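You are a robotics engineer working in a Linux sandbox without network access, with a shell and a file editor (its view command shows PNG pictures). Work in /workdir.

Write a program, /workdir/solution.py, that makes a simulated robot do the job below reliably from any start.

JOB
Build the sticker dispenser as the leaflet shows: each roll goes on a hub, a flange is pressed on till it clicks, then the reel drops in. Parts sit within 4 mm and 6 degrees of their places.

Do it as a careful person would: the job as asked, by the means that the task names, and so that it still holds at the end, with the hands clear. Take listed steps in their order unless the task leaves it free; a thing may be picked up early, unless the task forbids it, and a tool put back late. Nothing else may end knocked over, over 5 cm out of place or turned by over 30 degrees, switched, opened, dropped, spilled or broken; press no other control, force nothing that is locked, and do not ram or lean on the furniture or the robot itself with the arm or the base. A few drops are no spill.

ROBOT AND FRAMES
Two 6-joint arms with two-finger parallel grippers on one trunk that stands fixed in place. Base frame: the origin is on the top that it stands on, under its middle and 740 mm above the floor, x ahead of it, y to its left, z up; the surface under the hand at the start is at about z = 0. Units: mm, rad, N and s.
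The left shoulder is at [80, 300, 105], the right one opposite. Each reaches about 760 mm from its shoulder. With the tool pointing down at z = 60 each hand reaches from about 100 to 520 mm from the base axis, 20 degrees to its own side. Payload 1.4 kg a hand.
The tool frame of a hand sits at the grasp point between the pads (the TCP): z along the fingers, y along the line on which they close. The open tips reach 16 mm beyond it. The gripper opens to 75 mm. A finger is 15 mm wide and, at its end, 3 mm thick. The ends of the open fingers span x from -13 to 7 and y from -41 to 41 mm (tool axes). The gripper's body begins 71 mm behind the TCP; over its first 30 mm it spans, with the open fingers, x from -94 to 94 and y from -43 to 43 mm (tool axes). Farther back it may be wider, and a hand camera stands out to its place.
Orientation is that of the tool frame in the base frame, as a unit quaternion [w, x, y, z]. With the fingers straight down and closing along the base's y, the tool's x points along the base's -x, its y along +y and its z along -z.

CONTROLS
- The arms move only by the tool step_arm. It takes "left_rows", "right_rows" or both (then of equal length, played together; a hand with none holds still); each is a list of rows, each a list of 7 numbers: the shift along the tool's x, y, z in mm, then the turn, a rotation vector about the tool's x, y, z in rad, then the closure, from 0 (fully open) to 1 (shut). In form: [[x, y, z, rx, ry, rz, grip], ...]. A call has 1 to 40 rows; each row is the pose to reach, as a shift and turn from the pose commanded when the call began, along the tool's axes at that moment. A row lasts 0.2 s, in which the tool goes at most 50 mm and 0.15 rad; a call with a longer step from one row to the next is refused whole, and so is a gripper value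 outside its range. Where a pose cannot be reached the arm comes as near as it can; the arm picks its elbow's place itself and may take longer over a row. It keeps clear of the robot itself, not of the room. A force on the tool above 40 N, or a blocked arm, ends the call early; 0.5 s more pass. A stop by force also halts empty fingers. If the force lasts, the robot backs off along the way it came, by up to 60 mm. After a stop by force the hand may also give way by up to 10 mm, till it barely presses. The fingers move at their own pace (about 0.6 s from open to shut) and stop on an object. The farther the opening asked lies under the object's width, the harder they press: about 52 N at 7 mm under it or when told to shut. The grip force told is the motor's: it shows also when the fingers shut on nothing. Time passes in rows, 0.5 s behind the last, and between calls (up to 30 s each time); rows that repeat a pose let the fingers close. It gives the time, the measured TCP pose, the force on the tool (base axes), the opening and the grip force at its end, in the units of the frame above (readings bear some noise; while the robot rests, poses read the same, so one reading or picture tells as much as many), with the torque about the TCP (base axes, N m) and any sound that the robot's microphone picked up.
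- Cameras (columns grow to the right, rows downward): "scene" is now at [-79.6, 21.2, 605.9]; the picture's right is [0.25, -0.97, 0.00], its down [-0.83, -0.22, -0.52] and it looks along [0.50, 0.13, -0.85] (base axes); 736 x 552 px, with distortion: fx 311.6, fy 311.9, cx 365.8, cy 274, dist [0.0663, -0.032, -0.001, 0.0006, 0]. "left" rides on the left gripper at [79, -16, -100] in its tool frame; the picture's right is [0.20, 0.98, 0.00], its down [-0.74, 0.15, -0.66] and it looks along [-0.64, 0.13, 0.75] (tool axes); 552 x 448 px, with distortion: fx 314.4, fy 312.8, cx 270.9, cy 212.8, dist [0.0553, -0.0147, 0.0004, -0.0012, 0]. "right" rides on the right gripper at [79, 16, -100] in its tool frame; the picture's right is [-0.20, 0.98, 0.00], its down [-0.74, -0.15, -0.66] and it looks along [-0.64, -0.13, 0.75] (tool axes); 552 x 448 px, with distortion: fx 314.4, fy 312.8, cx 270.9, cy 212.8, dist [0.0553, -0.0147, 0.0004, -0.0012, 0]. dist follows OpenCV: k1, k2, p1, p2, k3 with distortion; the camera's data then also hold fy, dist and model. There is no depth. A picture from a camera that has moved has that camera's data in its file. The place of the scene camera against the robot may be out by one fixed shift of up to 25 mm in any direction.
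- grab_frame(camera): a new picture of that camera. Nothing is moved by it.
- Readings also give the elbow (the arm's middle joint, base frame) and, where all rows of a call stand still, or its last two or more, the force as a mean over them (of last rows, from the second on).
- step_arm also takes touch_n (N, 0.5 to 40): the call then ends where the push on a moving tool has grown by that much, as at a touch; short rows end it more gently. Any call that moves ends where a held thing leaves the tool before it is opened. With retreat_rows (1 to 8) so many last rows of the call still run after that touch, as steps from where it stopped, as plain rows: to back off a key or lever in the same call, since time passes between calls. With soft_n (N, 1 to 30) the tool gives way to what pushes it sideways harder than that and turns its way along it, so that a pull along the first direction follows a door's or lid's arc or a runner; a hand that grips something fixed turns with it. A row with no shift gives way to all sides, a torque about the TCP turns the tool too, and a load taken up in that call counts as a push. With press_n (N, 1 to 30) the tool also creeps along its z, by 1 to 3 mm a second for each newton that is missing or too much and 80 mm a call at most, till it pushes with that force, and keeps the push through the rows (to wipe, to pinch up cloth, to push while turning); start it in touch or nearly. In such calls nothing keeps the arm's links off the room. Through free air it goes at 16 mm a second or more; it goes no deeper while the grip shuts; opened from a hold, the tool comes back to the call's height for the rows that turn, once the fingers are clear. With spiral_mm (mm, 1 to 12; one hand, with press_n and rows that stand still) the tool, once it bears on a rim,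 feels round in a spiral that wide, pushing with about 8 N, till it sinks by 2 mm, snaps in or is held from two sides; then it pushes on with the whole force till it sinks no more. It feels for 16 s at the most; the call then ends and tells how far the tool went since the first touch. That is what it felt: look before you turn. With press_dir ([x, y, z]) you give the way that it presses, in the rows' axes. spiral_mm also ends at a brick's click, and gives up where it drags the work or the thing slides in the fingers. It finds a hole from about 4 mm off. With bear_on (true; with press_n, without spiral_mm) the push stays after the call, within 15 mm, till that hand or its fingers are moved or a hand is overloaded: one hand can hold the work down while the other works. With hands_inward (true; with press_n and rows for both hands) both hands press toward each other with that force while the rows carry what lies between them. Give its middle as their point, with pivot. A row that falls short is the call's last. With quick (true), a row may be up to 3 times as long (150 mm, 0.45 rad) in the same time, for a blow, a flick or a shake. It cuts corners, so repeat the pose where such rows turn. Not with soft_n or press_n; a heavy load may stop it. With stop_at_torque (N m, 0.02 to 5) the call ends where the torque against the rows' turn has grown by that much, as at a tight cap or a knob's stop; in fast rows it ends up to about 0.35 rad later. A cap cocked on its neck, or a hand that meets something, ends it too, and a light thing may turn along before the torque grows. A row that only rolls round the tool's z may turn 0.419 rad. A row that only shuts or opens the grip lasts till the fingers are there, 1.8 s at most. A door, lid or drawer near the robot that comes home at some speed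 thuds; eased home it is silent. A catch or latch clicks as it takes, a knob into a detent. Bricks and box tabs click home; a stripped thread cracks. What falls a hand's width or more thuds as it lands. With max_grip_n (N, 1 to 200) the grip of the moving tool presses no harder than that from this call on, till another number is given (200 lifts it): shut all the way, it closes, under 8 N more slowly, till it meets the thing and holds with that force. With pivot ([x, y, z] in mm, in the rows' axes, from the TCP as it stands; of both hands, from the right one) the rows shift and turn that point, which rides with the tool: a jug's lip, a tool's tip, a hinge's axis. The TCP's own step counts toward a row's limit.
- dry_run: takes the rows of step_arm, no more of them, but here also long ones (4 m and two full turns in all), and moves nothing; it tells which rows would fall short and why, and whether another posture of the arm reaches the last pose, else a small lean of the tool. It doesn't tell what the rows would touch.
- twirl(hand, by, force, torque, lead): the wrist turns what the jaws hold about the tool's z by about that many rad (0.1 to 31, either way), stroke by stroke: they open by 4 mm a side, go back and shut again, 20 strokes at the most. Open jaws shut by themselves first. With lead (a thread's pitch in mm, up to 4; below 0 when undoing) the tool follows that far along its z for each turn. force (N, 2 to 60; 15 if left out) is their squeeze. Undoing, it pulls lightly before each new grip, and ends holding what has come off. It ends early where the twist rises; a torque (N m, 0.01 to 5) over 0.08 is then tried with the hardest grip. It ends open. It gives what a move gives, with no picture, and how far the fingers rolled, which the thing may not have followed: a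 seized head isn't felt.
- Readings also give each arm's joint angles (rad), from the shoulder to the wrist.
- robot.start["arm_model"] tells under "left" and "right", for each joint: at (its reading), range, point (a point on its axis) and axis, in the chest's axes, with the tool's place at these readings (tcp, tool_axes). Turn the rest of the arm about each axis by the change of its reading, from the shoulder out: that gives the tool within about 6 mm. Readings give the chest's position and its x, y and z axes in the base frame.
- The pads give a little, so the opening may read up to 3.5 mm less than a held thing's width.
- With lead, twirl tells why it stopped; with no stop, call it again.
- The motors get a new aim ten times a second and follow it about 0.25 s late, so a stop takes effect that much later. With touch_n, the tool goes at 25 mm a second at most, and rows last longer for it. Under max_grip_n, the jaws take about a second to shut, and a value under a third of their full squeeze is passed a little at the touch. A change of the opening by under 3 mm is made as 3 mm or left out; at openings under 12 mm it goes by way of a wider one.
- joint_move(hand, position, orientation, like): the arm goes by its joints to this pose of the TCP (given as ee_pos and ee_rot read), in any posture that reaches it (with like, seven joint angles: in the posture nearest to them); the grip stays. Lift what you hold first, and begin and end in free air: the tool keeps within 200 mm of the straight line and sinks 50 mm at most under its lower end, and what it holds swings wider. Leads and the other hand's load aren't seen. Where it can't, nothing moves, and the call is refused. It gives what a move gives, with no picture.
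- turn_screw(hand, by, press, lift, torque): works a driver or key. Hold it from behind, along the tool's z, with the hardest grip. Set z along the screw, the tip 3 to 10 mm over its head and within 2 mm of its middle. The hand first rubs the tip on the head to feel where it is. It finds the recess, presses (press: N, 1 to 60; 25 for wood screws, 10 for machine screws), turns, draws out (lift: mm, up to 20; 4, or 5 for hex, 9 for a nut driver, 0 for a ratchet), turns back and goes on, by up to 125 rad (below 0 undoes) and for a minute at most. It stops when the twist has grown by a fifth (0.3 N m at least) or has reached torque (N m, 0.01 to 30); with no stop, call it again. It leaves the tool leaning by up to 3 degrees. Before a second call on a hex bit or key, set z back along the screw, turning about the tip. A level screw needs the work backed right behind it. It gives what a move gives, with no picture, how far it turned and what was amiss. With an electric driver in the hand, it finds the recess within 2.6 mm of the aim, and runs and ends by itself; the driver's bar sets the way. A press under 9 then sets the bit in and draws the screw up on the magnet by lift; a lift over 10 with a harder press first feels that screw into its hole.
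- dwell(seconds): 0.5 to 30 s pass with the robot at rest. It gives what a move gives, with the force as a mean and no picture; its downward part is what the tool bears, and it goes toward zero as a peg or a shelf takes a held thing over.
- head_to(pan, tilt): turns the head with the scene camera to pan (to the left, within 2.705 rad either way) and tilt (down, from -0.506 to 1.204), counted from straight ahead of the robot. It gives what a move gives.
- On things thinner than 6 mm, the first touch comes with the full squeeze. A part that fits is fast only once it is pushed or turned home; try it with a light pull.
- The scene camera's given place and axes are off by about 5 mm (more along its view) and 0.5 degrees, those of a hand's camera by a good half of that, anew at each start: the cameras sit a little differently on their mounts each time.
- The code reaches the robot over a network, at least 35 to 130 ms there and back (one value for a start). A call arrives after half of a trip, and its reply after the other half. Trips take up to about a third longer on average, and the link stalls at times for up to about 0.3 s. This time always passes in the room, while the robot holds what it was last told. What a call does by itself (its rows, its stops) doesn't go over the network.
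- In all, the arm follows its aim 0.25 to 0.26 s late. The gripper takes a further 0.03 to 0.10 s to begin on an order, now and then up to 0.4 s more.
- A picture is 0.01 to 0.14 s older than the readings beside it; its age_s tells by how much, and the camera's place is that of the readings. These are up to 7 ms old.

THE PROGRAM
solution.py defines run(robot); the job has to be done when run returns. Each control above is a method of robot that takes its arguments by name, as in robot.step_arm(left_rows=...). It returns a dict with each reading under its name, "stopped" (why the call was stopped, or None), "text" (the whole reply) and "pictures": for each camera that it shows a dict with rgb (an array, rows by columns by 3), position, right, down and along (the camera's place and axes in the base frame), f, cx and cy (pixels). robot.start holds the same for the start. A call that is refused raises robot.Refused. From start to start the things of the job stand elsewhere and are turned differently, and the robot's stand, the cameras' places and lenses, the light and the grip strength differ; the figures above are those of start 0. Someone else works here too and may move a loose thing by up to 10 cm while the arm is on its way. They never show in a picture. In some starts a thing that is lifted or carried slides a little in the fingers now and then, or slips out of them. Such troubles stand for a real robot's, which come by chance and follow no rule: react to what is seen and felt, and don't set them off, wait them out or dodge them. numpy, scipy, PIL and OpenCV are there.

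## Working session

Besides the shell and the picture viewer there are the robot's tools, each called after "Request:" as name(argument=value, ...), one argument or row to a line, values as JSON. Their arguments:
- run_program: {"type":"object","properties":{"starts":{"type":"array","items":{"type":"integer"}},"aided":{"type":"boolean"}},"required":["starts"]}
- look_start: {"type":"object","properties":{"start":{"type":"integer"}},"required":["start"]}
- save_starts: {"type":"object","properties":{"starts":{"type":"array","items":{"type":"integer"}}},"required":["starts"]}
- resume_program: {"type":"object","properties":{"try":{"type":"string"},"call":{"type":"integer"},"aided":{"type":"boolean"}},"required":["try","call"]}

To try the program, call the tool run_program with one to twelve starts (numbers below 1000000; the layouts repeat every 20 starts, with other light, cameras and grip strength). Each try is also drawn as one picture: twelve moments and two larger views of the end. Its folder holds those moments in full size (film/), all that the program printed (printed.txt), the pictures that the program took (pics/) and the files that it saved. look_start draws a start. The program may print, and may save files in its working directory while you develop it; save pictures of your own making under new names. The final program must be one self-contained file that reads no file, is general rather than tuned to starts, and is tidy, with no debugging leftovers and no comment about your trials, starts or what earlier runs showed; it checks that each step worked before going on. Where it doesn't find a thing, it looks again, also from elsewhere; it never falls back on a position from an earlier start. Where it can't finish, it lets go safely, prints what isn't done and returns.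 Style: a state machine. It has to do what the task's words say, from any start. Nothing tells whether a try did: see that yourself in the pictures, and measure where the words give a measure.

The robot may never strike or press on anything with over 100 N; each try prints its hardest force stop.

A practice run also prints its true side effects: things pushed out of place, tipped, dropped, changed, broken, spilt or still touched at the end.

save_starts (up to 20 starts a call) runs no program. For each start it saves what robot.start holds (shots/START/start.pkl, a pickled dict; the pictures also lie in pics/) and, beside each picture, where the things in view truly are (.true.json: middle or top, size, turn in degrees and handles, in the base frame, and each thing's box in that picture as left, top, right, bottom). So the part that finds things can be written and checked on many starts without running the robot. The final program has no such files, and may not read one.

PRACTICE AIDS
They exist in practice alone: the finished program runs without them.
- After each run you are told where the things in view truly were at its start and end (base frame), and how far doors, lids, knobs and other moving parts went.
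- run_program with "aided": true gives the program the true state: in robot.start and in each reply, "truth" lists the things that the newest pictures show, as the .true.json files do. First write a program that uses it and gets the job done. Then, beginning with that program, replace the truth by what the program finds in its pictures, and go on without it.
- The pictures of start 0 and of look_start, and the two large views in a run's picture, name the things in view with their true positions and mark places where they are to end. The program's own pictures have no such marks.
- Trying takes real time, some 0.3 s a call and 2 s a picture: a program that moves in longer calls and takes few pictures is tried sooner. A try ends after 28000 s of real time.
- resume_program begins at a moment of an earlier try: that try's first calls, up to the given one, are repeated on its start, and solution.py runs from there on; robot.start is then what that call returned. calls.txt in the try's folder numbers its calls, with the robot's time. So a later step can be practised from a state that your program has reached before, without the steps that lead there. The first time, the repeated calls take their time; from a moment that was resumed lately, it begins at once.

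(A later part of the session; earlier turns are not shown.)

```bash
cd /workdir && cat src/50_planner.py src/55_seats.py src/60_eyes.py
```

```text
# ---------------------------------------------------------------- grasps

class Grasp:
    """A part's pose in the tool frame: one of its points between the pads, its top leaning towards the camera."""

    def __init__(self, point, lean, width, spin=0, depth=7.0, cost=0.0):
        R = turn(-EY * lean * DEG) @ DOWN @ turn(EZ * spin * DEG)
        self.T, self.lean, self.width, self.cost = pose(EZ * depth - R @ point, R), lean, width, cost

    def as_held(self, T):
        grasp = copy(self)
        grasp.T = T
        return grasp


def roll_grasps():
    return [Grasp((0, 0, 21), lean, 54) for lean in range(-84, 85, 12)]


GRASPS = {
    'yellow': roll_grasps(), 'red': roll_grasps(),
    'hub': [Grasp((0, 0, 52), lean, 24) for lean in range(-120, 121, 12)],
    'spool': [Grasp((0, 0, 78), lean, 10, depth=9) for lean in range(-48, 49, 12)],
    'reel': [Grasp((0, 0, 43), lean, 54) for lean in (-110, -90, -70, 36, 42, 48, 54, 66, 78, 90, 102, 114, 126, 138)],
    'flange': [Grasp((0, 0, 3.2), lean, 20, depth=TIP + 5.5 * np.tan(abs(lean) * DEG), cost=abs(lean + 6) / 25)
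               for lean in (-18, -12, -6, 0, 8)],
    'bar': [Grasp((0, 0, at), lean, 11, depth=9, cost=at / 100) for at in (30, 47) for lean in (60, 75, 90, 105, 120)],
    'cheek': [Grasp((0, 2, 57), lean, 10, spin) for lean in range(-48, 49, 12) for spin in (90, -90)]
    + [Grasp((0, 34.3, 64), lean, 21, spin, depth=13, cost=2) for lean in (-50, -42, 42, 50) for spin in (0, 180)],
}


def grasps_for(part):
    return GRASPS[(part.kind, 'spool', 'reel')[len(part.riders)]]


@lru_cache(maxsize=None)
def symmetries(kind):
    """The poses in which a part looks as it does in its own frame."""
    if kind == 'cheek':
        return np.eye(4)[None]
    spins = [yawed((0, 0, 0), a) for a in np.arange(24) * 15 * DEG]
    flip = pose(2 * SHAPES[kind].middle, turn(EX * np.pi))
    return np.array(spins + [T @ flip for T in spins if kind in ('yellow', 'red', 'bar')])


# ---------------------------------------------------------------- planning

def surface(bodies):
    """Points all over some bodies."""
    return np.vstack([carry(body.T, body.shape.edges(eye)[0][k::9])
                      for body in members(bodies) for k, eye in ((0, 999 * EX), (4, 999 * EY))])


def spread_over(poses, points):
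    return (points @ poses[:, :3, :3].transpose(0, 2, 1) + poses[:, None, :3, 3]).reshape(-1, 3)


def clearance(obstacles, poses, points, radii, far=20.0):
    """How near some balls on the tool come to the obstacles or the table, at each of the tool's poses."""
    points, radii = spread_over(poses, points), np.tile(radii, len(poses))
    room = np.minimum(distance(obstacles, points, far + radii), points[:, 2]) - radii
    return room.reshape(len(poses), -1).min(1)


def awkwardness(q):
    """The cost of working at these joint angles; endless where they leave no room to correct."""
    room = slack(q)
    cost = 12 * np.maximum(0.25 - room, 0) + 0.15 * q[..., 5] ** 2 + 0.3 * (q[..., 4] - np.pi / 2) ** 2
    return np.where(room > 0.05, cost, np.inf)


class Stance:
    """A tool pose T at which a part is taken or left. The empty hand comes and goes along its fingers."""

    BACK = 36.0

    def __init__(self, T, cost, opening):
        self.T, self.cost, self.opening = T, cost, opening

    @property
    def hover(self):
        return self.T @ pose((0, 0, -self.BACK))


class Station:
    """A pose of a part, from or to which it goes straight up or down by rise, among some obstacles."""

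    def __init__(self, room, part, T, rise, obstacles, taking, blocked=False):
        self.room, self.part, self.rise, self.taking, self.blocked = room, part.twin(T), rise, taking, blocked
        self.obstacles = [body for body in obstacles + room.posts
                          if np.linalg.norm(body.centre - self.part.centre) < body.shape.radius + 380]
        self.known = {}

    def options(self, arm, grasp):
        """The tool's poses for a grasp, the cheapest for the arm first, and the best stance if known."""
        if (arm, grasp) not in self.known:
            poses = self.part.T @ symmetries(self.part.kind) @ inverse(grasp.T)
            ways = np.array([poses, poses @ pose((0, 0, -Stance.BACK)), pose((0, 0, self.rise)) @ poses])
            cost = awkwardness(arm.joints(ways)).max(0) + 1.2 * (1 + poses[:, 2, 2])
            cost += (1.5 if self.taking else 4) * np.maximum(poses[:, 2, :3] @ arm.mount[:3, 2] + 0.5, 0)
            points, radii = hand_cloud(arm.name, grasp.width)
            cost[((poses[:, 2, :3] @ points.T + poses[:, 2, 3:] - radii).min(1) < 1) | self.blocked] = np.inf
            order = np.argsort(cost)
            self.known[arm, grasp] = [poses[order], cost[order], None]
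        return self.known[arm, grasp]

    def bound(self, arm, grasp):
        _, costs, best = self.options(arm, grasp)
        return best.cost if best else costs[0]

    def stance(self, arm, grasp):
        entry = self.options(arm, grasp)
        if entry[2] is None:
            best = Stance(None, np.inf, 0)
            for T, cost in zip(*entry[:2]):
                if cost >= best.cost - 0.1:
                    break
                for spare, extra in ((20, 0), (11, 1)) if self.taking else ((9, 0),):
                    opening = min(grasp.width + spare, OPEN)
                    total = cost + extra
                    total += self.crowding(arm, T, grasp.width, opening) if total < best.cost else np.inf
                    best = Stance(T, total, opening) if total < best.cost else best
            entry[2] = best
        return entry[2]

    def is_open(self, arms):
        """Whether any hand can work here at all."""
        return any(self.stance(*pair).cost < np.inf for pair in product(arms, grasps_for(self.part)))

    def crowding(self, arm, T, width, opening):
        """The cost of how near the hand comes to other things on its ways in and out."""
        empty = np.array([T @ pose((0, 0, -back)) for back in (0, 10, 22, Stance.BACK)])
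        laden = np.array([shifted(T, EZ * up) for up in np.linspace(0, self.rise, 4)])
        opened, closed = hand_cloud(arm.name, opening), hand_cloud(arm.name, width)
        room = clearance(self.obstacles, empty, *opened).min()
        if room > 1:
            room = min(room, clearance(self.obstacles, laden, *closed).min())
        if room <= 1 or clearance(self.part.group, empty, *opened, far=3).min() < -0.5:
            return np.inf
        cloth = (self.room.over_clutter(carry(T, opened[0])) - opened[1]).min()
        return 8 / room + 0.05 * max(-cloth, 0)


class Leg:
    """One arm takes a part with one grasp and leaves it elsewhere."""

    def __init__(self, arm, grasp, take, leave):
        self.arm, self.grasp, self.take = arm, grasp, take
        self.cost = 3 + grasp.cost + arm.mishaps[grasp] + take.cost + leave.cost


def best_leg(arms, grasps, start, end, limit=np.inf):
    """The cheapest leg between two stations, or None if there is none under the limit."""
    def bound(pair):
        first, second = (start, end) if len(start.known) > len(end.known) else (end, start)
        cost = 3 + pair[1].cost + first.bound(*pair)
        return cost + second.bound(*pair) if cost < limit else np.inf
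    best = None
    for pair in sorted(product(arms, grasps), key=bound):
        if bound(pair) < limit - 0.3 and end.stance(*pair) and bound(pair) < limit - 0.3:
            leg = Leg(*pair, start.stance(*pair), end.stance(*pair))
            if leg.cost < limit:
                best, limit = leg, leg.cost
    return best


def way_clearance(room, arm, path, obstacles):
    """For each set of joint angles, how near the arm and its load come to anything."""
    points, radii = hand_cloud(arm.name, round(arm.gap))
    if arm.load:
        load = surface([arm.load])
        points, radii = np.vstack([points, load]), np.r_[radii, np.zeros(len(load))]
    poses = np.array([arm.pose_at(q) for q in path])
    links = np.array([skeleton(arm.side, q)[0][2:] for q in path]).reshape(-1, 3)
    cloth = (room.over_clutter(spread_over(poses, points)).reshape(len(path), -1) - radii).min(1)
    return np.min([clearance(obstacles, poses, points, radii, far=30), np.maximum(cloth + 20, 12),
                   distance(obstacles, links, 80).reshape(len(path), -1).min(1) - 45], axis=0)


def route(room, arm, start, goal, obstacles):
    """Joint angles that lead from start to goal with room to spare, or None.

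    The arm rises by its shoulder, swings over and comes down again; it may fold up on the way.
    """
    ends = way_clearance(room, arm, [start, goal], obstacles)
    tips = np.array([arm.pose_at(q)[:3, 3] for q in (start, goal)])
    checked = {}

    def spare(a, b):
        key = a.tobytes() + b.tobytes()
        if key not in checked:
            path = np.linspace(a, b, 3 + int(span(arm.side, a, b) / 14))
            away = np.linalg.norm(np.array([arm.pose_at(q)[:3, 3] for q in path])[:, None] - tips, axis=2)
            wanted = np.minimum(25, (ends - 2 + 0.25 * away).min(1))
            checked[key] = (way_clearance(room, arm, path, obstacles) - wanted).min() - 99 * (slack(path[1:]).min() < -0.03)
        return checked[key]

    rises = sorted(product((0, 0.12, 0.25, 0.42, 0.65), repeat=2), key=sum)
    best = (-9, None)
    for folded, (a, b) in product((False, True), rises):
        corners = [start, start - SHOULDER * a, goal - SHOULDER * b, goal]
        if folded:
            corners[2:2] = [np.r_[q[0], FOLDED[1:4], q[4:]] for q in (start, goal)]
        corners = [start] + [q for last, q in zip(corners, corners[1:]) if abs(q - last).max() > 1e-6]
        least = 0.0
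        for p, q in zip(corners, corners[1:]):
            least = min(least, spare(p, q)) if least > best[0] else least
        if least > best[0]:
            best = (least, corners[1:])
        if least == 0:
            break
    return best[1]


def viewpoint(room, arm, point, obstacles):
    """Joint angles at which the hand's camera sees a point from well above, and their cost."""
    heading = np.arctan2(*(point - foot_of(arm.side))[1::-1])
    poses, costs = [], []
    for away, tilt, off, roll in product((215, 260, 330), range(-15, 50, 15), (20, 32), (0, -35, 35, -70, 70)):
        R = tilted(point, heading, tilt * DEG)[:3, :3] @ turn(EZ * roll * DEG)
        ray = R @ [-np.sin(off * DEG), 0.15 * arm.side * np.sin(off * DEG), np.cos(off * DEG)]
        poses.append(pose(point - away * ray - R @ arm.mount[:3, 3], R))
        costs.append(away / 60 + 3 * abs(ray[2] + 0.8) + 99 * (poses[-1][2, 3] < 135))
    angles = arm.joints(np.array(poses))
    costs = np.array(costs) + awkwardness(angles)
    for k in np.argsort(costs)[:40]:
        eye = (poses[k] @ arm.mount)[:3, 3]
        sight = np.linspace(eye, point + 45 * unit(eye - point), 25)
        if (costs[k] < 50 and way_clearance(room, arm, [angles[k]], obstacles)[0] > 22
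                and distance(room.posts + room.placed, sight).min() > 0):
            return angles[k], costs[k]
    return None, np.inf


def free_spots(room, part, count=8):
    """Level places on the board or in front of it, well apart, with room for a part."""
    points = carry(room.board.T, list(product((-200, -85, -50, -15, 20, 55, 85), range(-285, 286, 15), [0])))
    points[:, 2] = room.floor(points)
    others = [body for body in members(room.placed) if body not in part.group]
    holders = carry(room.board.T, [(*xy, 0) for xy in BLOCKS + STANDS + [(BAR_REST[0], y) for y in (-70, 70)]])
    free = np.min([distance(others, points + EZ * 8, 110), distance(room.posts, points, 170) - 60,
                   np.linalg.norm(points[:, None] - holders, axis=2).min(1) - 24], axis=0)
    free[(room.over_clutter(points) < 0) | (points[:, 0] < 130)] = 0
    spots = []
    while len(spots) < count and free.max() > 0.6 * part.shape.radius + 16:
        spots.append(points[free.argmax()])
        free[np.linalg.norm(points - spots[-1], axis=1) < 75] = 0
    return spots


FOLDED = joint_angles(1, tilted((340, 300, 235), 0, 28 * DEG))
PARKED = np.r_[-1.35, FOLDED[1:]]
# ---------------------------------------------------------------- where the parts belong

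class Seat:
    """A place for a part: a pose on a holder, which it enters straight from above by depth.

    tip is the point of the part that has to meet the holder's mouth, and play how nearly.
    """

    def __init__(self, holder, relative, depth=0.0, tip=(0, 0, 0), play=2.0, fall=0.0, cost=0.0):
        self.holder, self.relative, self.depth, self.tip = holder, relative, depth, np.array(tip, float)
        self.play, self.fall, self.cost = play, fall, cost

    @property
    def T(self):
        return self.holder.T @ self.relative

    def nearest(self, part, T):
        """The seated pose of a part that is nearest to a pose of it."""
        seated = self.T @ symmetries(part.kind)
        seated = seated[np.einsum('nij,ij->n', seated[:, :3, :3], T[:3, :3]).argmax()]
        if part.kind == 'cheek':
            return seated
        return pose(seated[:3, 3], swing(T[:3, 2], seated[:3, 2]) @ T[:3, :3])

    def offset(self, part):
        """By how many mm and degrees a part is off this seat."""
        twist = twist_to(self.nearest(part, part.T), part.T, part.centre)
        return np.linalg.norm(twist[:3]), np.linalg.norm(twist[3:]) / DEG

    def holds(self, part, mm=3.5, degrees=5.5):
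        return all(np.array(self.offset(part)) < (mm, degrees))

    def let_go_higher(self, fall):
        seat = copy(self)
        seat.fall, seat.cost = fall, self.cost + 0.3 * fall
        return seat


def cheek_seats(base):
    return [Seat(base, pose((s * SLOT, 0, SLOT_FLOOR)), depth=PLATE - SLOT_FLOOR, play=0.5) for s in (-1, 1)]


def block_seats(board):
    return [Seat(board, pose((*xy, BLOCK_TOP - 10)), depth=10, play=0.5) for xy in BLOCKS]


def roll_seat(hub):
    return Seat(hub, pose((0, 0, ROLL_SEAT)), depth=HUB_LENGTH - ROLL_SEAT, play=1.2)


def flange_seat(hub):
    return Seat(hub, pose((0, 0, FLANGE_SEAT)), depth=HUB_LENGTH - FLANGE_SEAT, play=0.4)


def reel_seat(base, colour):
    s = {'yellow': -1, 'red': 1}[colour]
    return Seat(base, pose((3 * s, 18, 64.8), turn(EY * s * np.pi / 2)), depth=24, tip=(0, 0, 44), play=0.6)


def bar_seat(base):
    return Seat(base, pose((0, -30, 39.5), turn(EY * np.pi / 2)), depth=16, play=1.0)


def seats_for(room, part):
    """The seats on other parts that are ready for a part."""
    bases, hubs = room.parts('base'), room.parts('hub')
    if part.kind in ('yellow', 'red'):
        return [roll_seat(hub) for hub in hubs if not hub.riders]
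    if part.kind == 'flange':
        return [flange_seat(hub) for hub in hubs if len(hub.riders) == 1]
    if part.kind == 'hub':
        return [reel_seat(base, part.riders[0].kind) for base in bases if len(part.riders) == 2]
    if part.kind == 'bar':
        return [bar_seat(base) for base in bases if len(base.riders) >= 2]
    return [seat for base in bases for seat in cheek_seats(base) if part.kind == 'cheek']


def rests(room, part, attitude=None):
    """Where a part can be put down for a while, the safest first: as it stays put, or else in a given attitude."""
    tilt, headings = {'hub': (38.2, 8), 'cheek': (0, 8), 'bar': (90, 4)}.get(part.kind, (0, 1))
    attitude, headings = (turn(EY * tilt * DEG), headings) if attitude is None else (attitude, 8)
    seats = []
    for spot, k in product(free_spots(room, part), range(headings)):
        twin = room.resting(part, turn(EZ * k * 2 * np.pi / headings) @ attitude, spot)
        seats.append(Seat(room.board, inverse(room.board.T) @ twin.T, cost=2))
    return seats
# ---------------------------------------------------------------- keeping track of things

def lock(view, bodies, others):
    """Sets a camera's pose by bodies whose places are known."""
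    home, best = view.T, (0.0, view.T)
    for T in candidates(view, view, bodies, others):
        view.T = T
        outline, _ = refine(view, bodies, {view: home}, others, reach=(6, 3), noise=2.5)
        best = max(best, ((outline.support() - 0.25).sum(), view.T), key=lambda entry: entry[0])
    view.T = best[1]
    return best[0] > 0


def widened(body, mm, degrees):
    twin = body.twin()
    twin.cov = body.cov + body.leeway(mm, degrees)
    return twin


class Eyes:
    """Keeps the model of the room and the arms' errors in step with the pictures."""

    def __init__(self, robot, room, arms):
        self.robot, self.room, self.arms = robot, room, arms
        self.scene_shift, self.scene_turn = np.zeros(3), np.eye(4)

    def overview(self, picture=None):
        """Takes in a picture of the scene camera."""
        room, view = self.room, View(picture or self.robot.grab_frame(camera='scene')['pictures']['scene'])
        given, view.T = view.T, shifted(view.T @ self.scene_turn, self.scene_shift)
        hide_robot(view, [(arm.side, arm.q) for arm in self.arms])
        if room.board:
            view.cov = spread(2, 0.25)
            lock(view, [room.board] + [body for body in room.placed if body.inspected], room.bodies)
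        else:
            room.find_board(view)
        if room.board:
            self.scene_shift = view.centre - given[:3, 3]
            self.scene_turn = pose(R=given[:3, :3].T @ view.T[:3, :3])
            if not room.leaflet:
                room.find_leaflet(view)
            for body in list(room.placed):
                self.glance(view, body)
            room.take_stock(view)
            room.note_clutter(view)

    def glance(self, view, body):
        """Checks from afar that a part is still where it was."""
        others = [other for other in self.room.bodies if other is not body]
        if Match(view, body, others).seen > 0.5:
            match = fit(view, widened(body, 2, 2), others, [body.T], reach=(4, 3))
            if not match.good:
                self.relocate(view, body, match)
            elif np.linalg.norm(match.body.centre - body.centre) > 8:
                self.room.put(body, match)
                body.inspected = False

    def relocate(self, view, body, poor):
        """Looks around for a part that a picture does not bear out."""
        match = self.room.search(view, body, body.centre)
        if match and match.score > poor.score:
            self.room.put(body, match)
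            body.inspected = False
        elif poor.colour < 0.35 and poor.seen > 0.55:
            self.room.lose(body)

    def look(self, arm):
        """Takes in a picture of a hand's camera. Returns the parts that it bears out."""
        room, view = self.room, arm.picture()
        hide_robot(view, [(other.side, other.q) for other in self.arms if other is not arm])
        expected = view.T
        lock(view, [room.board] + [body for body in room.placed if body.inspected or body.kind == 'base'],
             room.bodies + view.load)
        seen = [arm.load] if arm.load and self.check_load(view, arm.load) else []
        seen += [body for body in list(room.placed) if self.check(view, body)]
        room.take_stock(view)
        for body in members(seen):
            body.cov = body.cov + body.leeway(0.15, 0.15)
        free = {view: expected, **{body: body.T for body in members(seen)}}
        _, covs = refine(view, [room.board] + seen, free, room.bodies + view.load, reach=(3, 2))
        arm.learn(expected, view, covs.pop(view))
        for body, cov in covs.items():
            body.cov = cov
        return seen

    def check(self, view, body):
        """Brings a part's pose up to date. Says whether it can be used to set the camera."""
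        room = self.room
        others = [other for other in room.bodies if other is not body] + view.load
        if not (view.relative(body)[2, 3] > 0 and view.inside(view.project(body.centre), -250)):
            return False
        now = Match(view, body, others)
        near = np.linalg.norm(body.centre - view.centre) < 400
        if now.seen < 0.3 or not near:
            return body.inspected and near and now.seen > 0.08 and now.edges > 0.3
        if body.inspected and now.good and now.edges > 0.55:
            return True
        match = fit(view, widened(body, 3, 3), others)
        if not body.inspected and body.kind != 'base' and now.seen > 0.5:
            for rival, favour in ((room.recognise(view, body, others, body.centre), 0.0), (room.in_holder(view, body), 0.25)):
                if rival and rival.score > match.score - favour * abs(match.score):
                    match = rival
        if body.inspected and now.good and match.score < now.score + 0.15 * abs(now.score):
            return True
        if not match.good:
            self.relocate(view, body, match)
            return False
        if body.inspected or match.seen > 0.55:
            room.put(body, match)
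            body.cov, body.inspected = match.cov + body.leeway(0.7, 0.3), True
        return body.inspected

    def check_load(self, view, load):
        """Follows a part that may have slid in the fingers."""
        others = self.room.bodies + view.load[:1]
        now = Match(view, load, others)
        if now.good and now.edges > 0.55:
            load.cov = load.cov + load.leeway(0.3, 0.5)
            return True
        match = fit(view, widened(load, 5, 8), others)
        if match.score > now.score + 0.1 * abs(now.score):
            load.move(match.T)
            load.cov, now = match.cov + load.leeway(0.3, 0.5), match
        return now.good
```

```bash
cd /workdir && cat src/70_hands.py src/75_plans.py
```

```text
# ---------------------------------------------------------------- taking and leaving parts

GENTLE, FIRM = 25, 200
PADS = 7 * EZ


class Hands:
    """The moves by which an arm takes a part and leaves it elsewhere."""

    def __init__(self, room, eyes, arms):
        self.room, self.eyes, self.arms = room, eyes, arms

    def obstacles(self, *without):
        return [body for body in members(self.room.bodies) if body not in members(without)]

    def source(self, part, T=None):
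        """The station at which a part is taken; it is lifted till it is free of what is around it."""
        twin, others = part.twin(T), self.obstacles(part)
        points = surface([twin])
        free = (rise for rise in (24, 32, 44, 60, 76) if distance(others, points + EZ * rise, 10).min() > 7)
        return Station(self.room, part, twin.T, next(free, 32), others, taking=True)

    def target(self, part, seat):
        """The station at which a part is left on a seat."""
        T, rise = shifted(seat.T, EZ * seat.fall), seat.depth + 12 - seat.fall
        way = np.vstack([surface([part.twin(T)]) + EZ * up for up in np.linspace(0, rise, 4)])
        blocked = distance(self.obstacles(part, seat.holder, self.room.board), way, 3).min() < 1
        return Station(self.room, part, T, rise, self.obstacles(part), taking=False, blocked=blocked)

    def moved(self, arm, stopped):
        """Raises Trouble if the last move lost the load or was stopped."""
        if arm.load and arm.gap < arm.width - 4:
            raise Trouble('the %s has slipped in the fingers' % arm.load.kind)
        if stopped:
            raise Trouble('the %s arm was stopped: %s' % (arm.name, stopped))

    def travel(self, arm, q):
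        """Moves an arm through free air, with the other one out of the way."""
        for other in self.arms:
            if other is not arm and q is not PARKED:
                self.park(other)
        corners = route(self.room, arm, arm.q, q, self.obstacles() + self.room.posts)
        if corners is None:
            raise Trouble('there is no free way for the %s arm' % arm.name)
        note('travel', arm.name, len(corners))  #D
        self.moved(arm, corners and arm.drive(corners, 28 if arm.load else 40))
        if not arm.anchored:
            arm.anchor()

    def park(self, arm):
        if abs(arm.q - PARKED).max() > 0.1:
            self.travel(arm, PARKED)

    def get_clear(self, arm):
        """Opens an empty hand that is among the parts and draws it back."""
        if arm.T[2, 3] < 130:
            arm.set_gap(min(max(arm.gap + 9, (1 - arm.closure) * OPEN), OPEN), max_grip_n=FIRM)
            arm.glide(arm.T @ pose((0, 0, -25)), 6)

    def back_off(self, arm):
        """Raises a laden hand that is among the parts, and looks how the load sits in it."""
        arm.width = arm.gap
        if arm.load.twin(arm.T @ arm.load.T).lowest() < 110:
            arm.glide(shifted(arm.T, EZ * 25), 5)
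        self.eyes.look(arm)

    def inspect(self, point, arms):
        """Looks at a point from above with the hand that sees it best. Returns the parts seen."""
        obstacles = self.obstacles() + self.room.posts
        views = [(*viewpoint(self.room, arm, point, obstacles), arm) for arm in arms]
        q, _, arm = min(views, key=lambda entry: entry[1])
        if q is None:
            return []
        arm.closure = arm.closure if arm.load else 0.0
        self.travel(arm, q)
        return self.eyes.look(arm)

    # -------- taking

    def approach(self, leg, part):
        """Brings the open fingers round a part. Returns False if it is not as the leg was planned for."""
        arm, planned = leg.arm, part.T
        relative = inverse(planned) @ leg.take.T
        arm.closure = 1 - leg.take.opening / OPEN
        self.travel(arm, arm.joints(leg.take.hover))
        for back in (Stance.BACK, 22, 22):
            seen = part in self.eyes.look(arm)
            change = twist_to(planned, part.T, part.centre)
            if not seen or np.linalg.norm(change[:3]) > 5 or np.linalg.norm(change[3:]) > 8 * DEG:
                part.inspected = seen
                return False
            goal = part.T @ relative
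            miss = arm.miss(goal @ pose((0, 0, -back)), EZ * TIP)
            note('take miss', back, miss[:3], miss[3:] / DEG)  #D
            if np.linalg.norm(miss[:3] @ goal[:3, :2]) < 2.5:
                break
            self.moved(arm, arm.glide(goal @ pose((0, 0, -22))))
        self.moved(arm, arm.glide(goal, 7))
        arm.settle(goal, PADS, within=1.3, tries=3)
        note('at grasp', arm.miss(goal, PADS)[:3])  #D
        arm.grasp = leg.grasp.as_held(inverse(relative))
        return True

    def grip(self, arm, part):
        """Shuts the fingers and hands the part over from the room's model to the arm."""
        arm.set_gap(0, max_grip_n=GENTLE if arm.grasp.width == 54 else FIRM)
        note('gap', arm.gap, arm.grasp.width, arm.reply[arm.name + '_grip_force'])  #D
        if not -5 < arm.gap - arm.grasp.width < 3:
            part.inspected = False
            raise Trouble('the %s was not gripped' % part.kind)
        slide = twist_to(arm.grasp.T, inverse(arm.T) @ part.T, PADS) * [1, 0, 1, 0, 1, 0]
        part.move(nudged(arm.grasp.T, slide, PADS))
        for body in part.group:
            body.held, body.level, body.cov = True, False, spread(0.6, 0.7)
        part.cov = spread((1.2, 0.4, 1.2), (0.8, 3, 0.8))
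        self.room.placed.remove(part)
        arm.load, arm.width, arm.clicked = part, arm.gap, False

    def lift(self, arm, rise):
        self.moved(arm, arm.glide(shifted(arm.T, EZ * rise), 6))
        return self.eyes.look(arm)

    # -------- leaving

    def goal(self, arm, seat, up):
        """The tool's pose at which the load is so far above its seat."""
        T = seat.nearest(arm.load, arm.T @ arm.load.T)
        return shifted(T, seat.holder.axis * up) @ inverse(arm.load.T)

    def height(self, arm, seat):
        """How far the load's tip is above its seat."""
        return -arm.miss(self.goal(arm, seat, 0), carry(arm.load.T, seat.tip))[:3] @ seat.holder.axis

    def stance(self, arm, seat):
        """The stance in which the load, as it is held now, is left on a seat."""
        return self.target(arm.load, seat).stance(arm, arm.grasp.as_held(arm.load.T))

    def bring(self, arm, seat, stance):
        """Carries the load to above its seat. Returns False if things there are not as planned for."""
        over = arm.joints(shifted(stance.T, EZ * (seat.depth + 12 - seat.fall)))
        higher = over - SHOULDER * 0.08
        self.travel(arm, higher if abs(arm.q - over).max() > 0.15 else over)
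        self.eyes.look(arm)
        if not self.room.is_sure_of(seat.holder):
            return False
        T = seat.nearest(arm.load, stance.T @ arm.load.T)
        change = twist_to(stance.T, shifted(T, EZ * seat.fall) @ inverse(arm.load.T), stance.T[:3, 3])
        note('bring', change[:3], change[3:] / DEG)  #D
        if np.linalg.norm(change[:3]) > 6 or np.linalg.norm(change[3:]) > 8 * DEG:
            return False
        self.moved(arm, arm.glide(shifted(T, EZ * (seat.depth + 7)) @ inverse(arm.load.T), 10))
        self.eyes.look(arm)
        return True

    def align(self, arm, seat):
        """Holds the load just above the mouth of its seat, correcting by pictures till it is in line."""
        for _ in range(4):
            tip, goal = carry(arm.load.T, seat.tip), self.goal(arm, seat, seat.depth + 3)
            arm.settle(goal, tip, within=seat.play + 0.6, tries=3)
            before = arm.miss(goal, tip)  #D
            self.moved(arm, None)
            self.eyes.look(arm)
            if not self.room.is_sure_of(seat.holder):
                raise Trouble('the %s is no longer where it was' % seat.holder.kind)
            miss = arm.miss(self.goal(arm, seat, seat.depth + 3), tip)
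            note('align', before[:3], '->', miss[:3], miss[3:] / DEG)  #D
            if np.linalg.norm(miss * [1, 1, 0.3, 20, 20, 20]) < seat.play + 0.8:
                break

    def insert(self, arm, seat):
        """Lowers the load into its seat; where it catches on the mouth, lifts it and tries again.

        Returns whether it went in.
        """
        for attempt in range(6):
            self.align(arm, seat)
            inside = max(seat.depth - 6, seat.fall)
            self.moved(arm, arm.glide(self.goal(arm, seat, inside), 1.5))
            self.eyes.look(arm)
            note('entered', attempt, self.height(arm, seat), 'of', seat.depth, arm.force)  #D
            if self.height(arm, seat) < inside + 3:
                break
            self.moved(arm, arm.glide(self.goal(arm, seat, seat.depth + 4), 5))
        else:
            return False
        if inside > seat.fall:
            self.moved(arm, arm.glide(self.goal(arm, seat, seat.fall - 0.5), 4))
            note('seated', self.height(arm, seat), arm.force)  #D
        return True

    def press(self, arm, seat):
        """Pushes the load home, harder and harder. Returns whether it clicked."""
        point = carry(arm.load.T, seat.tip)
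        for force in (9, 16, 21, 25, 28, 31, 34, 37, 40):
            goal = self.goal(arm, seat, self.height(arm, seat))
            arm.lean_against(goal, 0.5)
            stopped = arm.push(goal, point, -force * seat.holder.axis)
            miss = arm.miss(goal, point)  #D
            note('press', force, stopped, self.height(arm, seat), arm.force, miss[:3], miss[3:] / DEG)  #D
            if arm.clicked or stopped:
                break
        arm.sag = np.zeros(6)
        arm.glide(self.goal(arm, seat, 0), 5)
        return arm.clicked

    def let_go(self, arm):
        """Opens the fingers and draws them back. The load goes back into the room's model."""
        self.room.placed.append(arm.forget_load())
        arm.set_gap(min(arm.grasp.width + 9, OPEN), max_grip_n=FIRM)
        self.moved(arm, arm.glide(arm.T @ pose((0, 0, -Stance.BACK)), 7))
# ---------------------------------------------------------------- choosing what to do

class Plan:
    """A leg that takes a part to a seat."""

    def __init__(self, leg, part, seat):
        self.leg, self.arm, self.part, self.seat, self.cost = leg, leg.arm, part, seat, leg.cost + seat.cost
        self.troubles = 0


class Planner:
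    """Finds the next leg on the way of some part to some seat."""

    DETOUR = 20.0

    def __init__(self, room, hands, arms):
        self.room, self.hands, self.arms = room, hands, arms

    def next_leg(self, parts, seats):
        return self.direct(parts, seats) or self.relayed(parts, seats) or self.clearing(parts, seats)

    def direct(self, parts, seats):
        """The cheapest plan that brings one of the parts to one of the seats, or None."""
        best = None
        for part in parts:
            source = self.hands.source(part)
            for seat in seats:
                limit = best.cost - seat.cost if best else np.inf
                leg = best_leg(self.arms, grasps_for(part), source, self.hands.target(part, seat), limit)
                best = Plan(leg, part, seat) if leg else best
        return best

    def relayed(self, parts, seats):
        """The first of two legs that lead to one of the seats by way of a rest, or None."""
        best, limit = None, np.inf
        for part in parts:
            source, targets = self.hands.source(part), [self.hands.target(part, seat) for seat in seats]
            targets = [target for target in targets if target.is_open(self.arms)]
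            stops = rests(self.room, part) if targets and source.is_open(self.arms) else []
            middle = (part.centre + seats[0].T[:3, 3]) / 2
            for k, stop in enumerate(sorted(stops, key=lambda stop: np.linalg.norm(stop.T[:3, 3] - middle))):
                if best and k >= 16:
                    break
                first = best_leg(self.arms, grasps_for(part), source, self.hands.target(part, stop), limit - 4)
                onward = first and self.hands.source(part, stop.T)
                for target in targets if first else ():
                    second = best_leg(self.arms, grasps_for(part), onward, target, limit - first.cost - stop.cost)
                    if second:
                        best, limit = Plan(first, part, stop), first.cost + stop.cost + second.cost
        return best

    def clearing(self, parts, seats):
        """A plan that takes a loose part out of the way, or None."""
        spots = np.array([part.centre for part in parts] + [seat.T[:3, 3] for seat in seats])

        def away(point):
            return np.linalg.norm((spots - point)[:, :2], axis=1).min()

        holders = [seat.holder for seat in seats]
        loose = [body for body in self.room.placed if body.kind != 'base' and body not in holders and away(body.centre) < 190]
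        for body in sorted(loose, key=lambda body: away(body.centre)):
            self.room.placed.remove(body)
            others = [part for part in parts if part is not body]
            helps = self.direct(others, seats) or self.relayed(others, seats)
            self.room.placed.append(body)
            stops = [stop for stop in rests(self.room, body) if away(stop.T[:3, 3]) > 130] if helps else []
            plan = self.direct([body], stops[:24])
            if plan:
                return plan
        return None

    def workplace(self, base, colour):
        """The bare hub and the block with which a reel is made most easily."""
        def cost(parts, seat):
            plan = self.direct(parts, [seat])
            return plan.cost if plan else self.DETOUR

        options, hubs = [], self.room.parts('hub')
        for block in block_seats(self.room.board):
            there = [hub for hub in hubs if block.holds(hub)]
            for hub in [hub for hub in there or hubs if not hub.riders]:
                total, T = 0 if there else cost([hub], block), hub.T
                hub.move(block.T)
                total += cost(self.room.parts(colour), roll_seat(hub)) + cost(self.room.parts('flange'), flange_seat(hub))
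                hub.riders = [Body(colour, roll_seat(hub).T), Body('flange', flange_seat(hub).T)]
                total += cost([hub], reel_seat(base, colour))
                hub.riders = []
                hub.move(T)
                options.append((total, hub, block))
        note('workplaces', np.array([o[0] for o in options]))  #D
        return min(options, key=lambda option: option[0], default=(0, None, None))[1:]
```

```bash
cd /workdir && cat src/80_job.py dev/debug.py dev/build.py
```

```text
# ---------------------------------------------------------------- the job

class Job:
    """The state machine. Each state does one thing and returns the name of the next.

    survey -> decide -> plan -> take -> bring -> insert (-> press) -> release -> decide ... -> check -> finish.
    decide picks the leaflet's first step that is not done. Trouble in any state leads to recover.
    """

    PATIENCE = 80

    def __init__(self, robot):
        self.robot, self.room = robot, Room()
        self.arms = [Arm(robot, name) for name in SIDE]
        self.eyes = Eyes(robot, self.room, self.arms)
        self.hands = Hands(self.room, self.eyes, self.arms)
        self.planner = Planner(self.room, self.hands, self.arms)
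        self.state, self.step, self.effort = 'survey', 'the base', Counter()
        self.parts, self.seats, self.current, self.workplace = [], [], None, (None, None)
        self.clicked, self.checked = [], False

    def run(self):
        while self.state != 'done':
            checkpoint(self)  #D
            self.effort[self.step] += 1
            overdue = self.effort[self.step] - self.PATIENCE
            if overdue > 0 and not any(arm.load for arm in self.arms):
                self.state = 'finish'
            elif overdue > 20:
                self.state = 'lower'
            try:
                self.state = getattr(self, self.state)()
            except (Trouble, self.robot.Refused) as trouble:
                print('Trouble with %s: %s.' % (self.step, trouble))
                note('TROUBLE', trouble)  #D
                self.effort[self.step] += 3
                self.state = 'done' if self.state == 'finish' and overdue > 0 or overdue > 40 else 'recover'
        print('Not done: %s and the steps after it.' % self.step if self.step else 'The dispenser is built.')

    @property
    def base(self):
        return next(iter(self.room.parts('base')), None)

    def fitted(self, kind):
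        return [body for body in members(self.room.parts('base')) if body.kind == kind]

    # -------- looking

    def survey(self):
        """Raises and parks the arms, finds the parts and lets each hand learn its errors."""
        self.eyes.overview(self.robot.start['pictures']['scene'])
        for arm in self.arms:
            arm.drive([arm.q - SHOULDER * 0.33], 20)
        for arm in self.arms:
            self.hands.park(arm)
        self.eyes.overview()
        self.look_around(lambda: not self.room.board)
        if not self.room.board:
            return 'finish'
        for arm, block in zip(self.arms, block_seats(self.room.board)[::-1]):
            for point in (block.T[:3, 3], self.base.T[:3, 3] if self.base else self.room.board.centre):
                self.hands.inspect(point, [arm])
        return 'search' if self.room.missing else 'decide'

    def look_around(self, needed):
        """Turns the head both ways for as long as is needed, and back."""
        pan, tilt = self.robot.start['head pan, tilt']
        for aside in (0.55, -0.55, 0) if needed() else ():
            if needed() or not aside:
                self.robot.head_to(pan=pan + aside, tilt=tilt)
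                self.eyes.overview()

    def search(self):
        """Looks for missing parts: with the head turned both ways, then with the hands all round."""
        for arm in self.arms:
            self.hands.park(arm)
        self.look_around(lambda: self.room.missing)
        spots = [(body.centre, self.arms) for body in self.room.missing if body.cov is not None]
        spots += [(foot_of(arm.side) * [1, 1, 0] + turn(EZ * arm.side * heading * DEG) @ (reach, 0, 20), [arm])
                  for reach, headings in ((210, (80, 35)), (380, (60, 25, -10, -45)), (210, (-15, -70)))
                  for arm in self.arms for heading in headings]
        for point, arms in spots:
            if self.room.missing:
                self.hands.inspect(point, arms)
        return 'decide'

    # -------- deciding

    def adopt(self):
        """Counts the parts that a hand's camera has seen on their seats as fitted."""
        for part in list(self.room.placed):
            for seat in seats_for(self.room, part):
                if part.inspected and seat.holds(part) and (part.kind != 'flange' or part in self.clicked):
                    self.room.placed.remove(part)
                    seat.holder.riders.append(part)
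                    break

    def decide(self):
        """Sets the parts and the seats of the first step that is not done."""
        self.adopt()
        self.eyes.overview()
        base, room = self.base, self.room
        if not base:
            return self.aim_at('the base', [], [])
        if len(self.fitted('cheek')) < 2:
            free = [seat for seat in cheek_seats(base) if not any(seat.holds(cheek, 15, 30) for cheek in base.riders)]
            return self.aim_at('cheek %d' % (3 - len(free)), room.parts('cheek'), free)
        for colour in ('yellow', 'red'):
            if not self.fitted(colour):
                return self.decide_reel(colour)
        if not self.fitted('bar'):
            return self.aim_at('the bar', room.parts('bar'), [bar_seat(base), bar_seat(base).let_go_higher(8)])
        return 'check'

    def decide_reel(self, colour):
        room, blocks = self.room, block_seats(self.room.board)
        hub = next((hub for hub in room.parts('hub') if hub.riders and hub.riders[0].kind == colour), None)
        if hub and len(hub.riders) == 2:
            return self.aim_at('the %s reel' % colour, [hub], [reel_seat(self.base, colour)])
        if not hub:
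            if self.workplace[0] not in room.placed or self.workplace[0].riders:
                self.workplace = self.planner.workplace(self.base, colour)
            hub, blocks = self.workplace[0], [self.workplace[1]]
        if not hub or not any(block.holds(hub) for block in blocks):
            return self.aim_at('the hub for the %s roll' % colour, [hub] * bool(hub), blocks)
        if not hub.riders:
            return self.aim_at('the %s roll' % colour, room.parts(colour), [roll_seat(hub)])
        return self.aim_at('the flange on the %s roll' % colour, room.parts('flange'), [flange_seat(hub)])

    def aim_at(self, step, parts, seats):
        self.step, self.parts, self.seats = step, parts, seats
        if not parts:
            self.effort[step] += 30
        return 'plan' if parts else 'search'

    def plan(self):
        """Finds the next leg. Its part and its seat are looked at closely before it is begun."""
        self.current = self.planner.next_leg(self.parts, self.seats)
        involved = [self.current.part] if self.current else self.parts
        involved += [seat.holder for seat in self.seats if seat.holder is not self.room.board]
        unsure = [body for body in involved if not body.inspected]
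        if unsure:
            self.hands.inspect(unsure[0].centre, self.arms if not self.current or unsure[0] is not self.current.part
                               else [self.current.arm])
            return 'decide'
        if not self.current:
            self.workplace = (None, None)
            for body in self.room.placed:
                body.inspected = False
            self.effort[self.step] += 10
            raise Trouble('no way is found')
        p = self.current  #D
        note('PLAN', self.step, '|', p.part.kind, p.part.centre, p.arm.name, 'lean', p.leg.grasp.lean, 'cost', p.cost, 'to', p.seat.T[:3, 3], p.seat.holder.kind)  #D
        return 'take'

    # -------- doing

    def take(self):
        plan = self.current
        rise = self.hands.source(plan.part).rise
        if not self.hands.approach(plan.leg, plan.part):
            return 'decide'
        self.hands.grip(plan.arm, plan.part)
        self.hands.lift(plan.arm, rise)
        return 'bring'

    def bring(self):
        """Carries the load to its seat or, if that cannot be done as things are now, to a rest."""
        plan, holder = self.current, self.current.seat.holder
        if not self.room.is_sure_of(holder):
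            self.eyes.overview()
            if holder in self.room.placed:
                self.hands.inspect(holder.centre, [plan.arm])
        stance = self.hands.stance(plan.arm, plan.seat)
        if not self.room.is_sure_of(holder) or stance.T is None:
            return 'set_aside'
        return 'insert' if self.hands.bring(plan.arm, plan.seat, stance) else 'bring'

    def set_aside(self):
        """Makes a free place the goal of the load: one on which it stays put or, failing that, any."""
        plan = self.current
        for attitude in (None, DOWN @ plan.part.T[:3, :3]):
            stances = [(self.hands.stance(plan.arm, rest).cost, rest) for rest in rests(self.room, plan.part, attitude)]
            cost, rest = min(stances, key=lambda entry: entry[0], default=(np.inf, None))
            if cost < np.inf:
                plan.seat = rest
                return 'bring'
        return 'lower'

    def lower(self):
        """The last resort with a load: it is set on whatever lies under it."""
        arm = self.current.arm
        arm.lower_load()
        self.hands.let_go(arm)
        self.current.part.inspected = False
        return 'decide'

    def insert(self):
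        plan = self.current
        if not self.hands.insert(plan.arm, plan.seat):
            plan.arm.mishaps[plan.leg.grasp] += 2
            return 'set_aside' if plan.seat.depth else 'lower'
        return 'press' if plan.part.kind == 'flange' and plan.seat.holder.kind == 'hub' else 'release'

    def press(self):
        if self.hands.press(self.current.arm, self.current.seat):
            self.clicked.append(self.current.part)
        return 'release'

    def release(self):
        """Lets go and looks whether the part is on its seat."""
        plan, holder = self.current, self.current.seat.holder
        self.hands.let_go(plan.arm)
        plan.part.move(plan.seat.nearest(plan.part, plan.part.T))
        if holder is not self.room.board:
            holder.cov = holder.cov + holder.leeway(0.7, 0.4)
        plan.part.inspected = plan.part in self.eyes.look(plan.arm) and plan.seat.holds(plan.part)
        note('left', plan.part.kind, plan.part.inspected, plan.seat.offset(plan.part), truth(self.room, plan.part))  #D
        return 'decide'

    def recover(self):
        """Gets the hands clear after trouble, forgets a load that has gone, and looks afresh."""
        reply, plan = self.robot.dwell(seconds=1.5), self.current
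        for arm in self.arms:
            arm.read(reply)
            if arm.load and arm.gap < 4:
                self.room.missing.append(arm.forget_load())
        if plan:
            plan.troubles += 1
            plan.arm.mishaps[plan.leg.grasp] += 0.7
        if plan and plan.arm.load:
            if plan.troubles > 5:
                return 'lower'
            self.hands.back_off(plan.arm)
            return 'bring' if plan.troubles < 3 else 'set_aside'
        for arm in self.arms:
            self.hands.get_clear(arm)
            self.hands.park(arm)
        self.eyes.overview()
        return 'search' if self.room.missing else 'decide'

    # -------- ending

    def check(self):
        """Doubts the reels and the bar once more, so that each has to be seen on its seat again."""
        if self.checked:
            self.step = None
            return 'finish'
        self.checked, base = True, self.base
        for part in [part for part in base.riders if part.kind != 'cheek']:
            base.riders.remove(part)
            self.room.placed.append(part)
            part.inspected, part.cov = False, spread(1.5, 1.5)
        self.hands.inspect(base.centre, self.arms)
        note('checked', *[(p.kind, p.inspected, np.array(seats_for(self.room, p)[0].offset(p)), truth(self.room, p)) for p in self.room.placed if p is not base and seats_for(self.room, p)])  #D
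        return 'decide'

    def finish(self):
        """Takes the hands away."""
        for arm in self.arms:
            self.hands.get_clear(arm)
            self.hands.park(arm)
        return 'done'


def run(robot):
    Job(robot).run()

# ================================================================ development only
import pickle, time, sys, types, os, traceback
np.set_printoptions(precision=1, suppress=True, linewidth=200)
DBG = {'log': None, 'calls': 0, 'pics': 0, 't': 0.0, 'truth': {}, 'looks': 0, 'robot': None, 't0': time.time(), 'real': 0.0}


DEFAULTS = {'clicked': False}


def note(*a):
    if DBG['log'] is None:
        DBG['log'] = open('notes.txt', 'w')
    print('[%d %.0fs]' % (DBG['calls'], DBG['t']), *[round(float(x), 2) if isinstance(x, (float, np.floating)) else
          tuple(round(float(y), 1) if isinstance(y, float) else y for y in x) if isinstance(x, tuple) else x for x in a], file=DBG['log'], flush=True)


class Spy:
    def __init__(self, robot):
        self.robot, self.start, self.Refused = robot, robot.start, robot.Refused
        self.replies = open('replies.pkl', 'wb')

    def __getattr__(self, name):
        def call(**kw):
            t = time.time()
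            DBG['calls'] += 1
            try:
                r = getattr(self.robot, name)(**kw)
            except self.Refused as e:
                note('REFUSED', name, e)
                raise
            DBG['real'] += time.time() - t
            DBG['t'] = r.get('t', DBG['t'])
            if r.get('truth'):
                DBG['truth'] = r['truth']
            if DBG['calls'] > 700 + DBG.get('c0', 0):
                raise SystemError('too many calls')
            DBG['pics'] += name == 'grab_frame'
            pickle.dump((name, kw, {k: v for k, v in r.items() if k != 'pictures'}), self.replies)
            odd = [l for l in r.get('text', '').splitlines() if not l.startswith(('t:', 'left_', 'right_', 'chest', 'head pan', 'left joints', 'right joints', 'stops so far'))]
            if name != 'grab_frame' and (r.get('stopped') or odd):
                note('REPLY', name, r.get('stopped'), ' / '.join(odd)[:200])
            return r
        return call


class Saver(pickle.Pickler):
    def persistent_id(self, o):
        if isinstance(o, Spy):
            return ('robot',)
        if isinstance(o, type) and globals().get(o.__name__) is o and o.__name__ not in ('Rotation', 'ConvexHull'):
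            return ('class', o.__name__)
        if isinstance(o, Shape):
            for k, s in SHAPES.items():
                if s is o:
                    return ('shape', k)
        return None


class Loader(pickle.Unpickler):
    def persistent_load(self, p):
        return DBG['robot'] if p[0] == 'robot' else globals()[p[1]] if p[0] == 'class' else SHAPES[p[1]]


NAMES = {'cheek': 'side cheek', 'hub': 'reel hub', 'yellow': 'yellow sticker roll', 'red': 'red sticker roll', 'flange': 'reel flange', 'bar': 'peel bar'}


def truth(room, part):
    """The part's true centre less the model's, both against the base, in the base's axes."""
    try:
        base = room.parts('base')[0]
        tb = next(t for t in DBG['truth'] if t['name'] == 'dispenser base')
        mine = carry(inverse(base.T), part.centre) - base.shape.middle
        R = turn(EZ * tb['yaw'] * DEG)
        all_ = [(np.array(t['centre']) - tb['centre']) @ R for t in DBG['truth'] if t['name'] == NAMES[part.kind]]
        best = min(all_, key=lambda p: np.linalg.norm(p - mine))
        return 'true %s err %s' % (best + base.shape.middle, best - mine)
    except Exception:
        return ''


def checkpoint(job):
    note('==', job.state, *[b.kind + '?' for b in job.room.missing], '(%.0f/%.0f)' % (DBG['real'], time.time() - DBG['t0']))
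    os.makedirs('state', exist_ok=True)
    Saver(open('state/job_%s%04d.pkl' % (job.state, DBG['calls']), 'wb')).dump(job)


def _wrap():
    look, overview = Eyes.look, Eyes.overview

    def logged_look(self, arm):
        os.makedirs('state', exist_ok=True)
        Saver(open('state/look%04d.pkl' % (DBG['calls'] + 1), 'wb')).dump((self, arm, DBG['pics'] + 1))
        before, was = arm.T, {b: (b.T, b.inspected) for b in self.room.placed + [arm.load] * bool(arm.load)}
        seen = look(self, arm)
        d = twist_to(before, arm.T, before[:3, 3])
        moved = ['%s%s%s' % (b.kind, '' if was[b][1] else '*', twist_to(was[b][0], b.T, b.centre)[:3].round(1)) for b in seen
                 if b in was and np.linalg.norm(twist_to(was[b][0], b.T, b.centre)[:3]) > 0.7]
        note('  look', DBG['pics'], arm.name[0], d[:3], d[3:] / DEG, ''.join(b.kind[0] if b.kind != 'bar' else 'B' for b in seen), *moved,
             *['NEW ' + b.kind for b in self.room.placed if b not in was], *['LOST ' + b.kind for b in was if b in self.room.missing])
        return seen

    def logged_overview(self, picture=None):
        os.makedirs('state', exist_ok=True)
        Saver(open('state/over%04d.pkl' % (DBG['calls'] + 1), 'wb')).dump((self, None, DBG['pics'] + 1))
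        was = {b: b.T for b in self.room.placed}
        overview(self, picture)
        note('  overview', DBG['pics'], *['NEW %s%s' % (b.kind, b.centre.round()) for b in self.room.placed if b not in was],
             *['MOVED %s%s' % (b.kind, b.centre.round()) for b in self.room.placed if b in was and b.T is not was[b]],
             *['LOST ' + b.kind for b in was if b in self.room.missing])
    Eyes.look, Eyes.overview = logged_look, logged_overview


def run(robot):
    _wrap()
    DBG['robot'] = Spy(robot)
    try:
        if RESUME:
            job = Loader(open(RESUME, 'rb')).load()
            DBG['calls'] = DBG['c0'] = int(RESUME[-8:-4])
            for arm in job.arms:
                for k, v in DEFAULTS.items():
                    arm.__dict__.setdefault(k, v)
        else:
            job = Job(DBG['robot'])
        job.run()
    except Exception:
        note(traceback.format_exc())
        print(traceback.format_exc()[-900:])
    note('END real %.0f/%.0f' % (DBG['real'], time.time() - DBG['t0']))
    print('calls', DBG['calls'], 't', DBG['t'], 'real %.0f/%.0f' % (DBG['real'], time.time() - DBG['t0']))
"""build.py [final | RESUME.pkl]: concatenates src/ into solution.py"""
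import glob,sys,re,os
final=sys.argv[1:]==['final']
parts=[open(f).read().rstrip('\n') for f in sorted(glob.glob('/workdir/src/[0-9]*.py'))]
s=parts[0]+'\n\n'+'\n\n\n'.join(parts[1:])+'\n'
if final: s=''.join(l for l in s.splitlines(True) if not l.rstrip().endswith('#D'))
else: s+='RESUME = %r\n'%(os.path.abspath(sys.argv[1]) if sys.argv[1:] else None)+open('/workdir/dev/debug.py').read()
open('/workdir/solution.py','w').write(s); compile(s,'solution.py','exec'); print(len(s.splitlines()),'lines')
```

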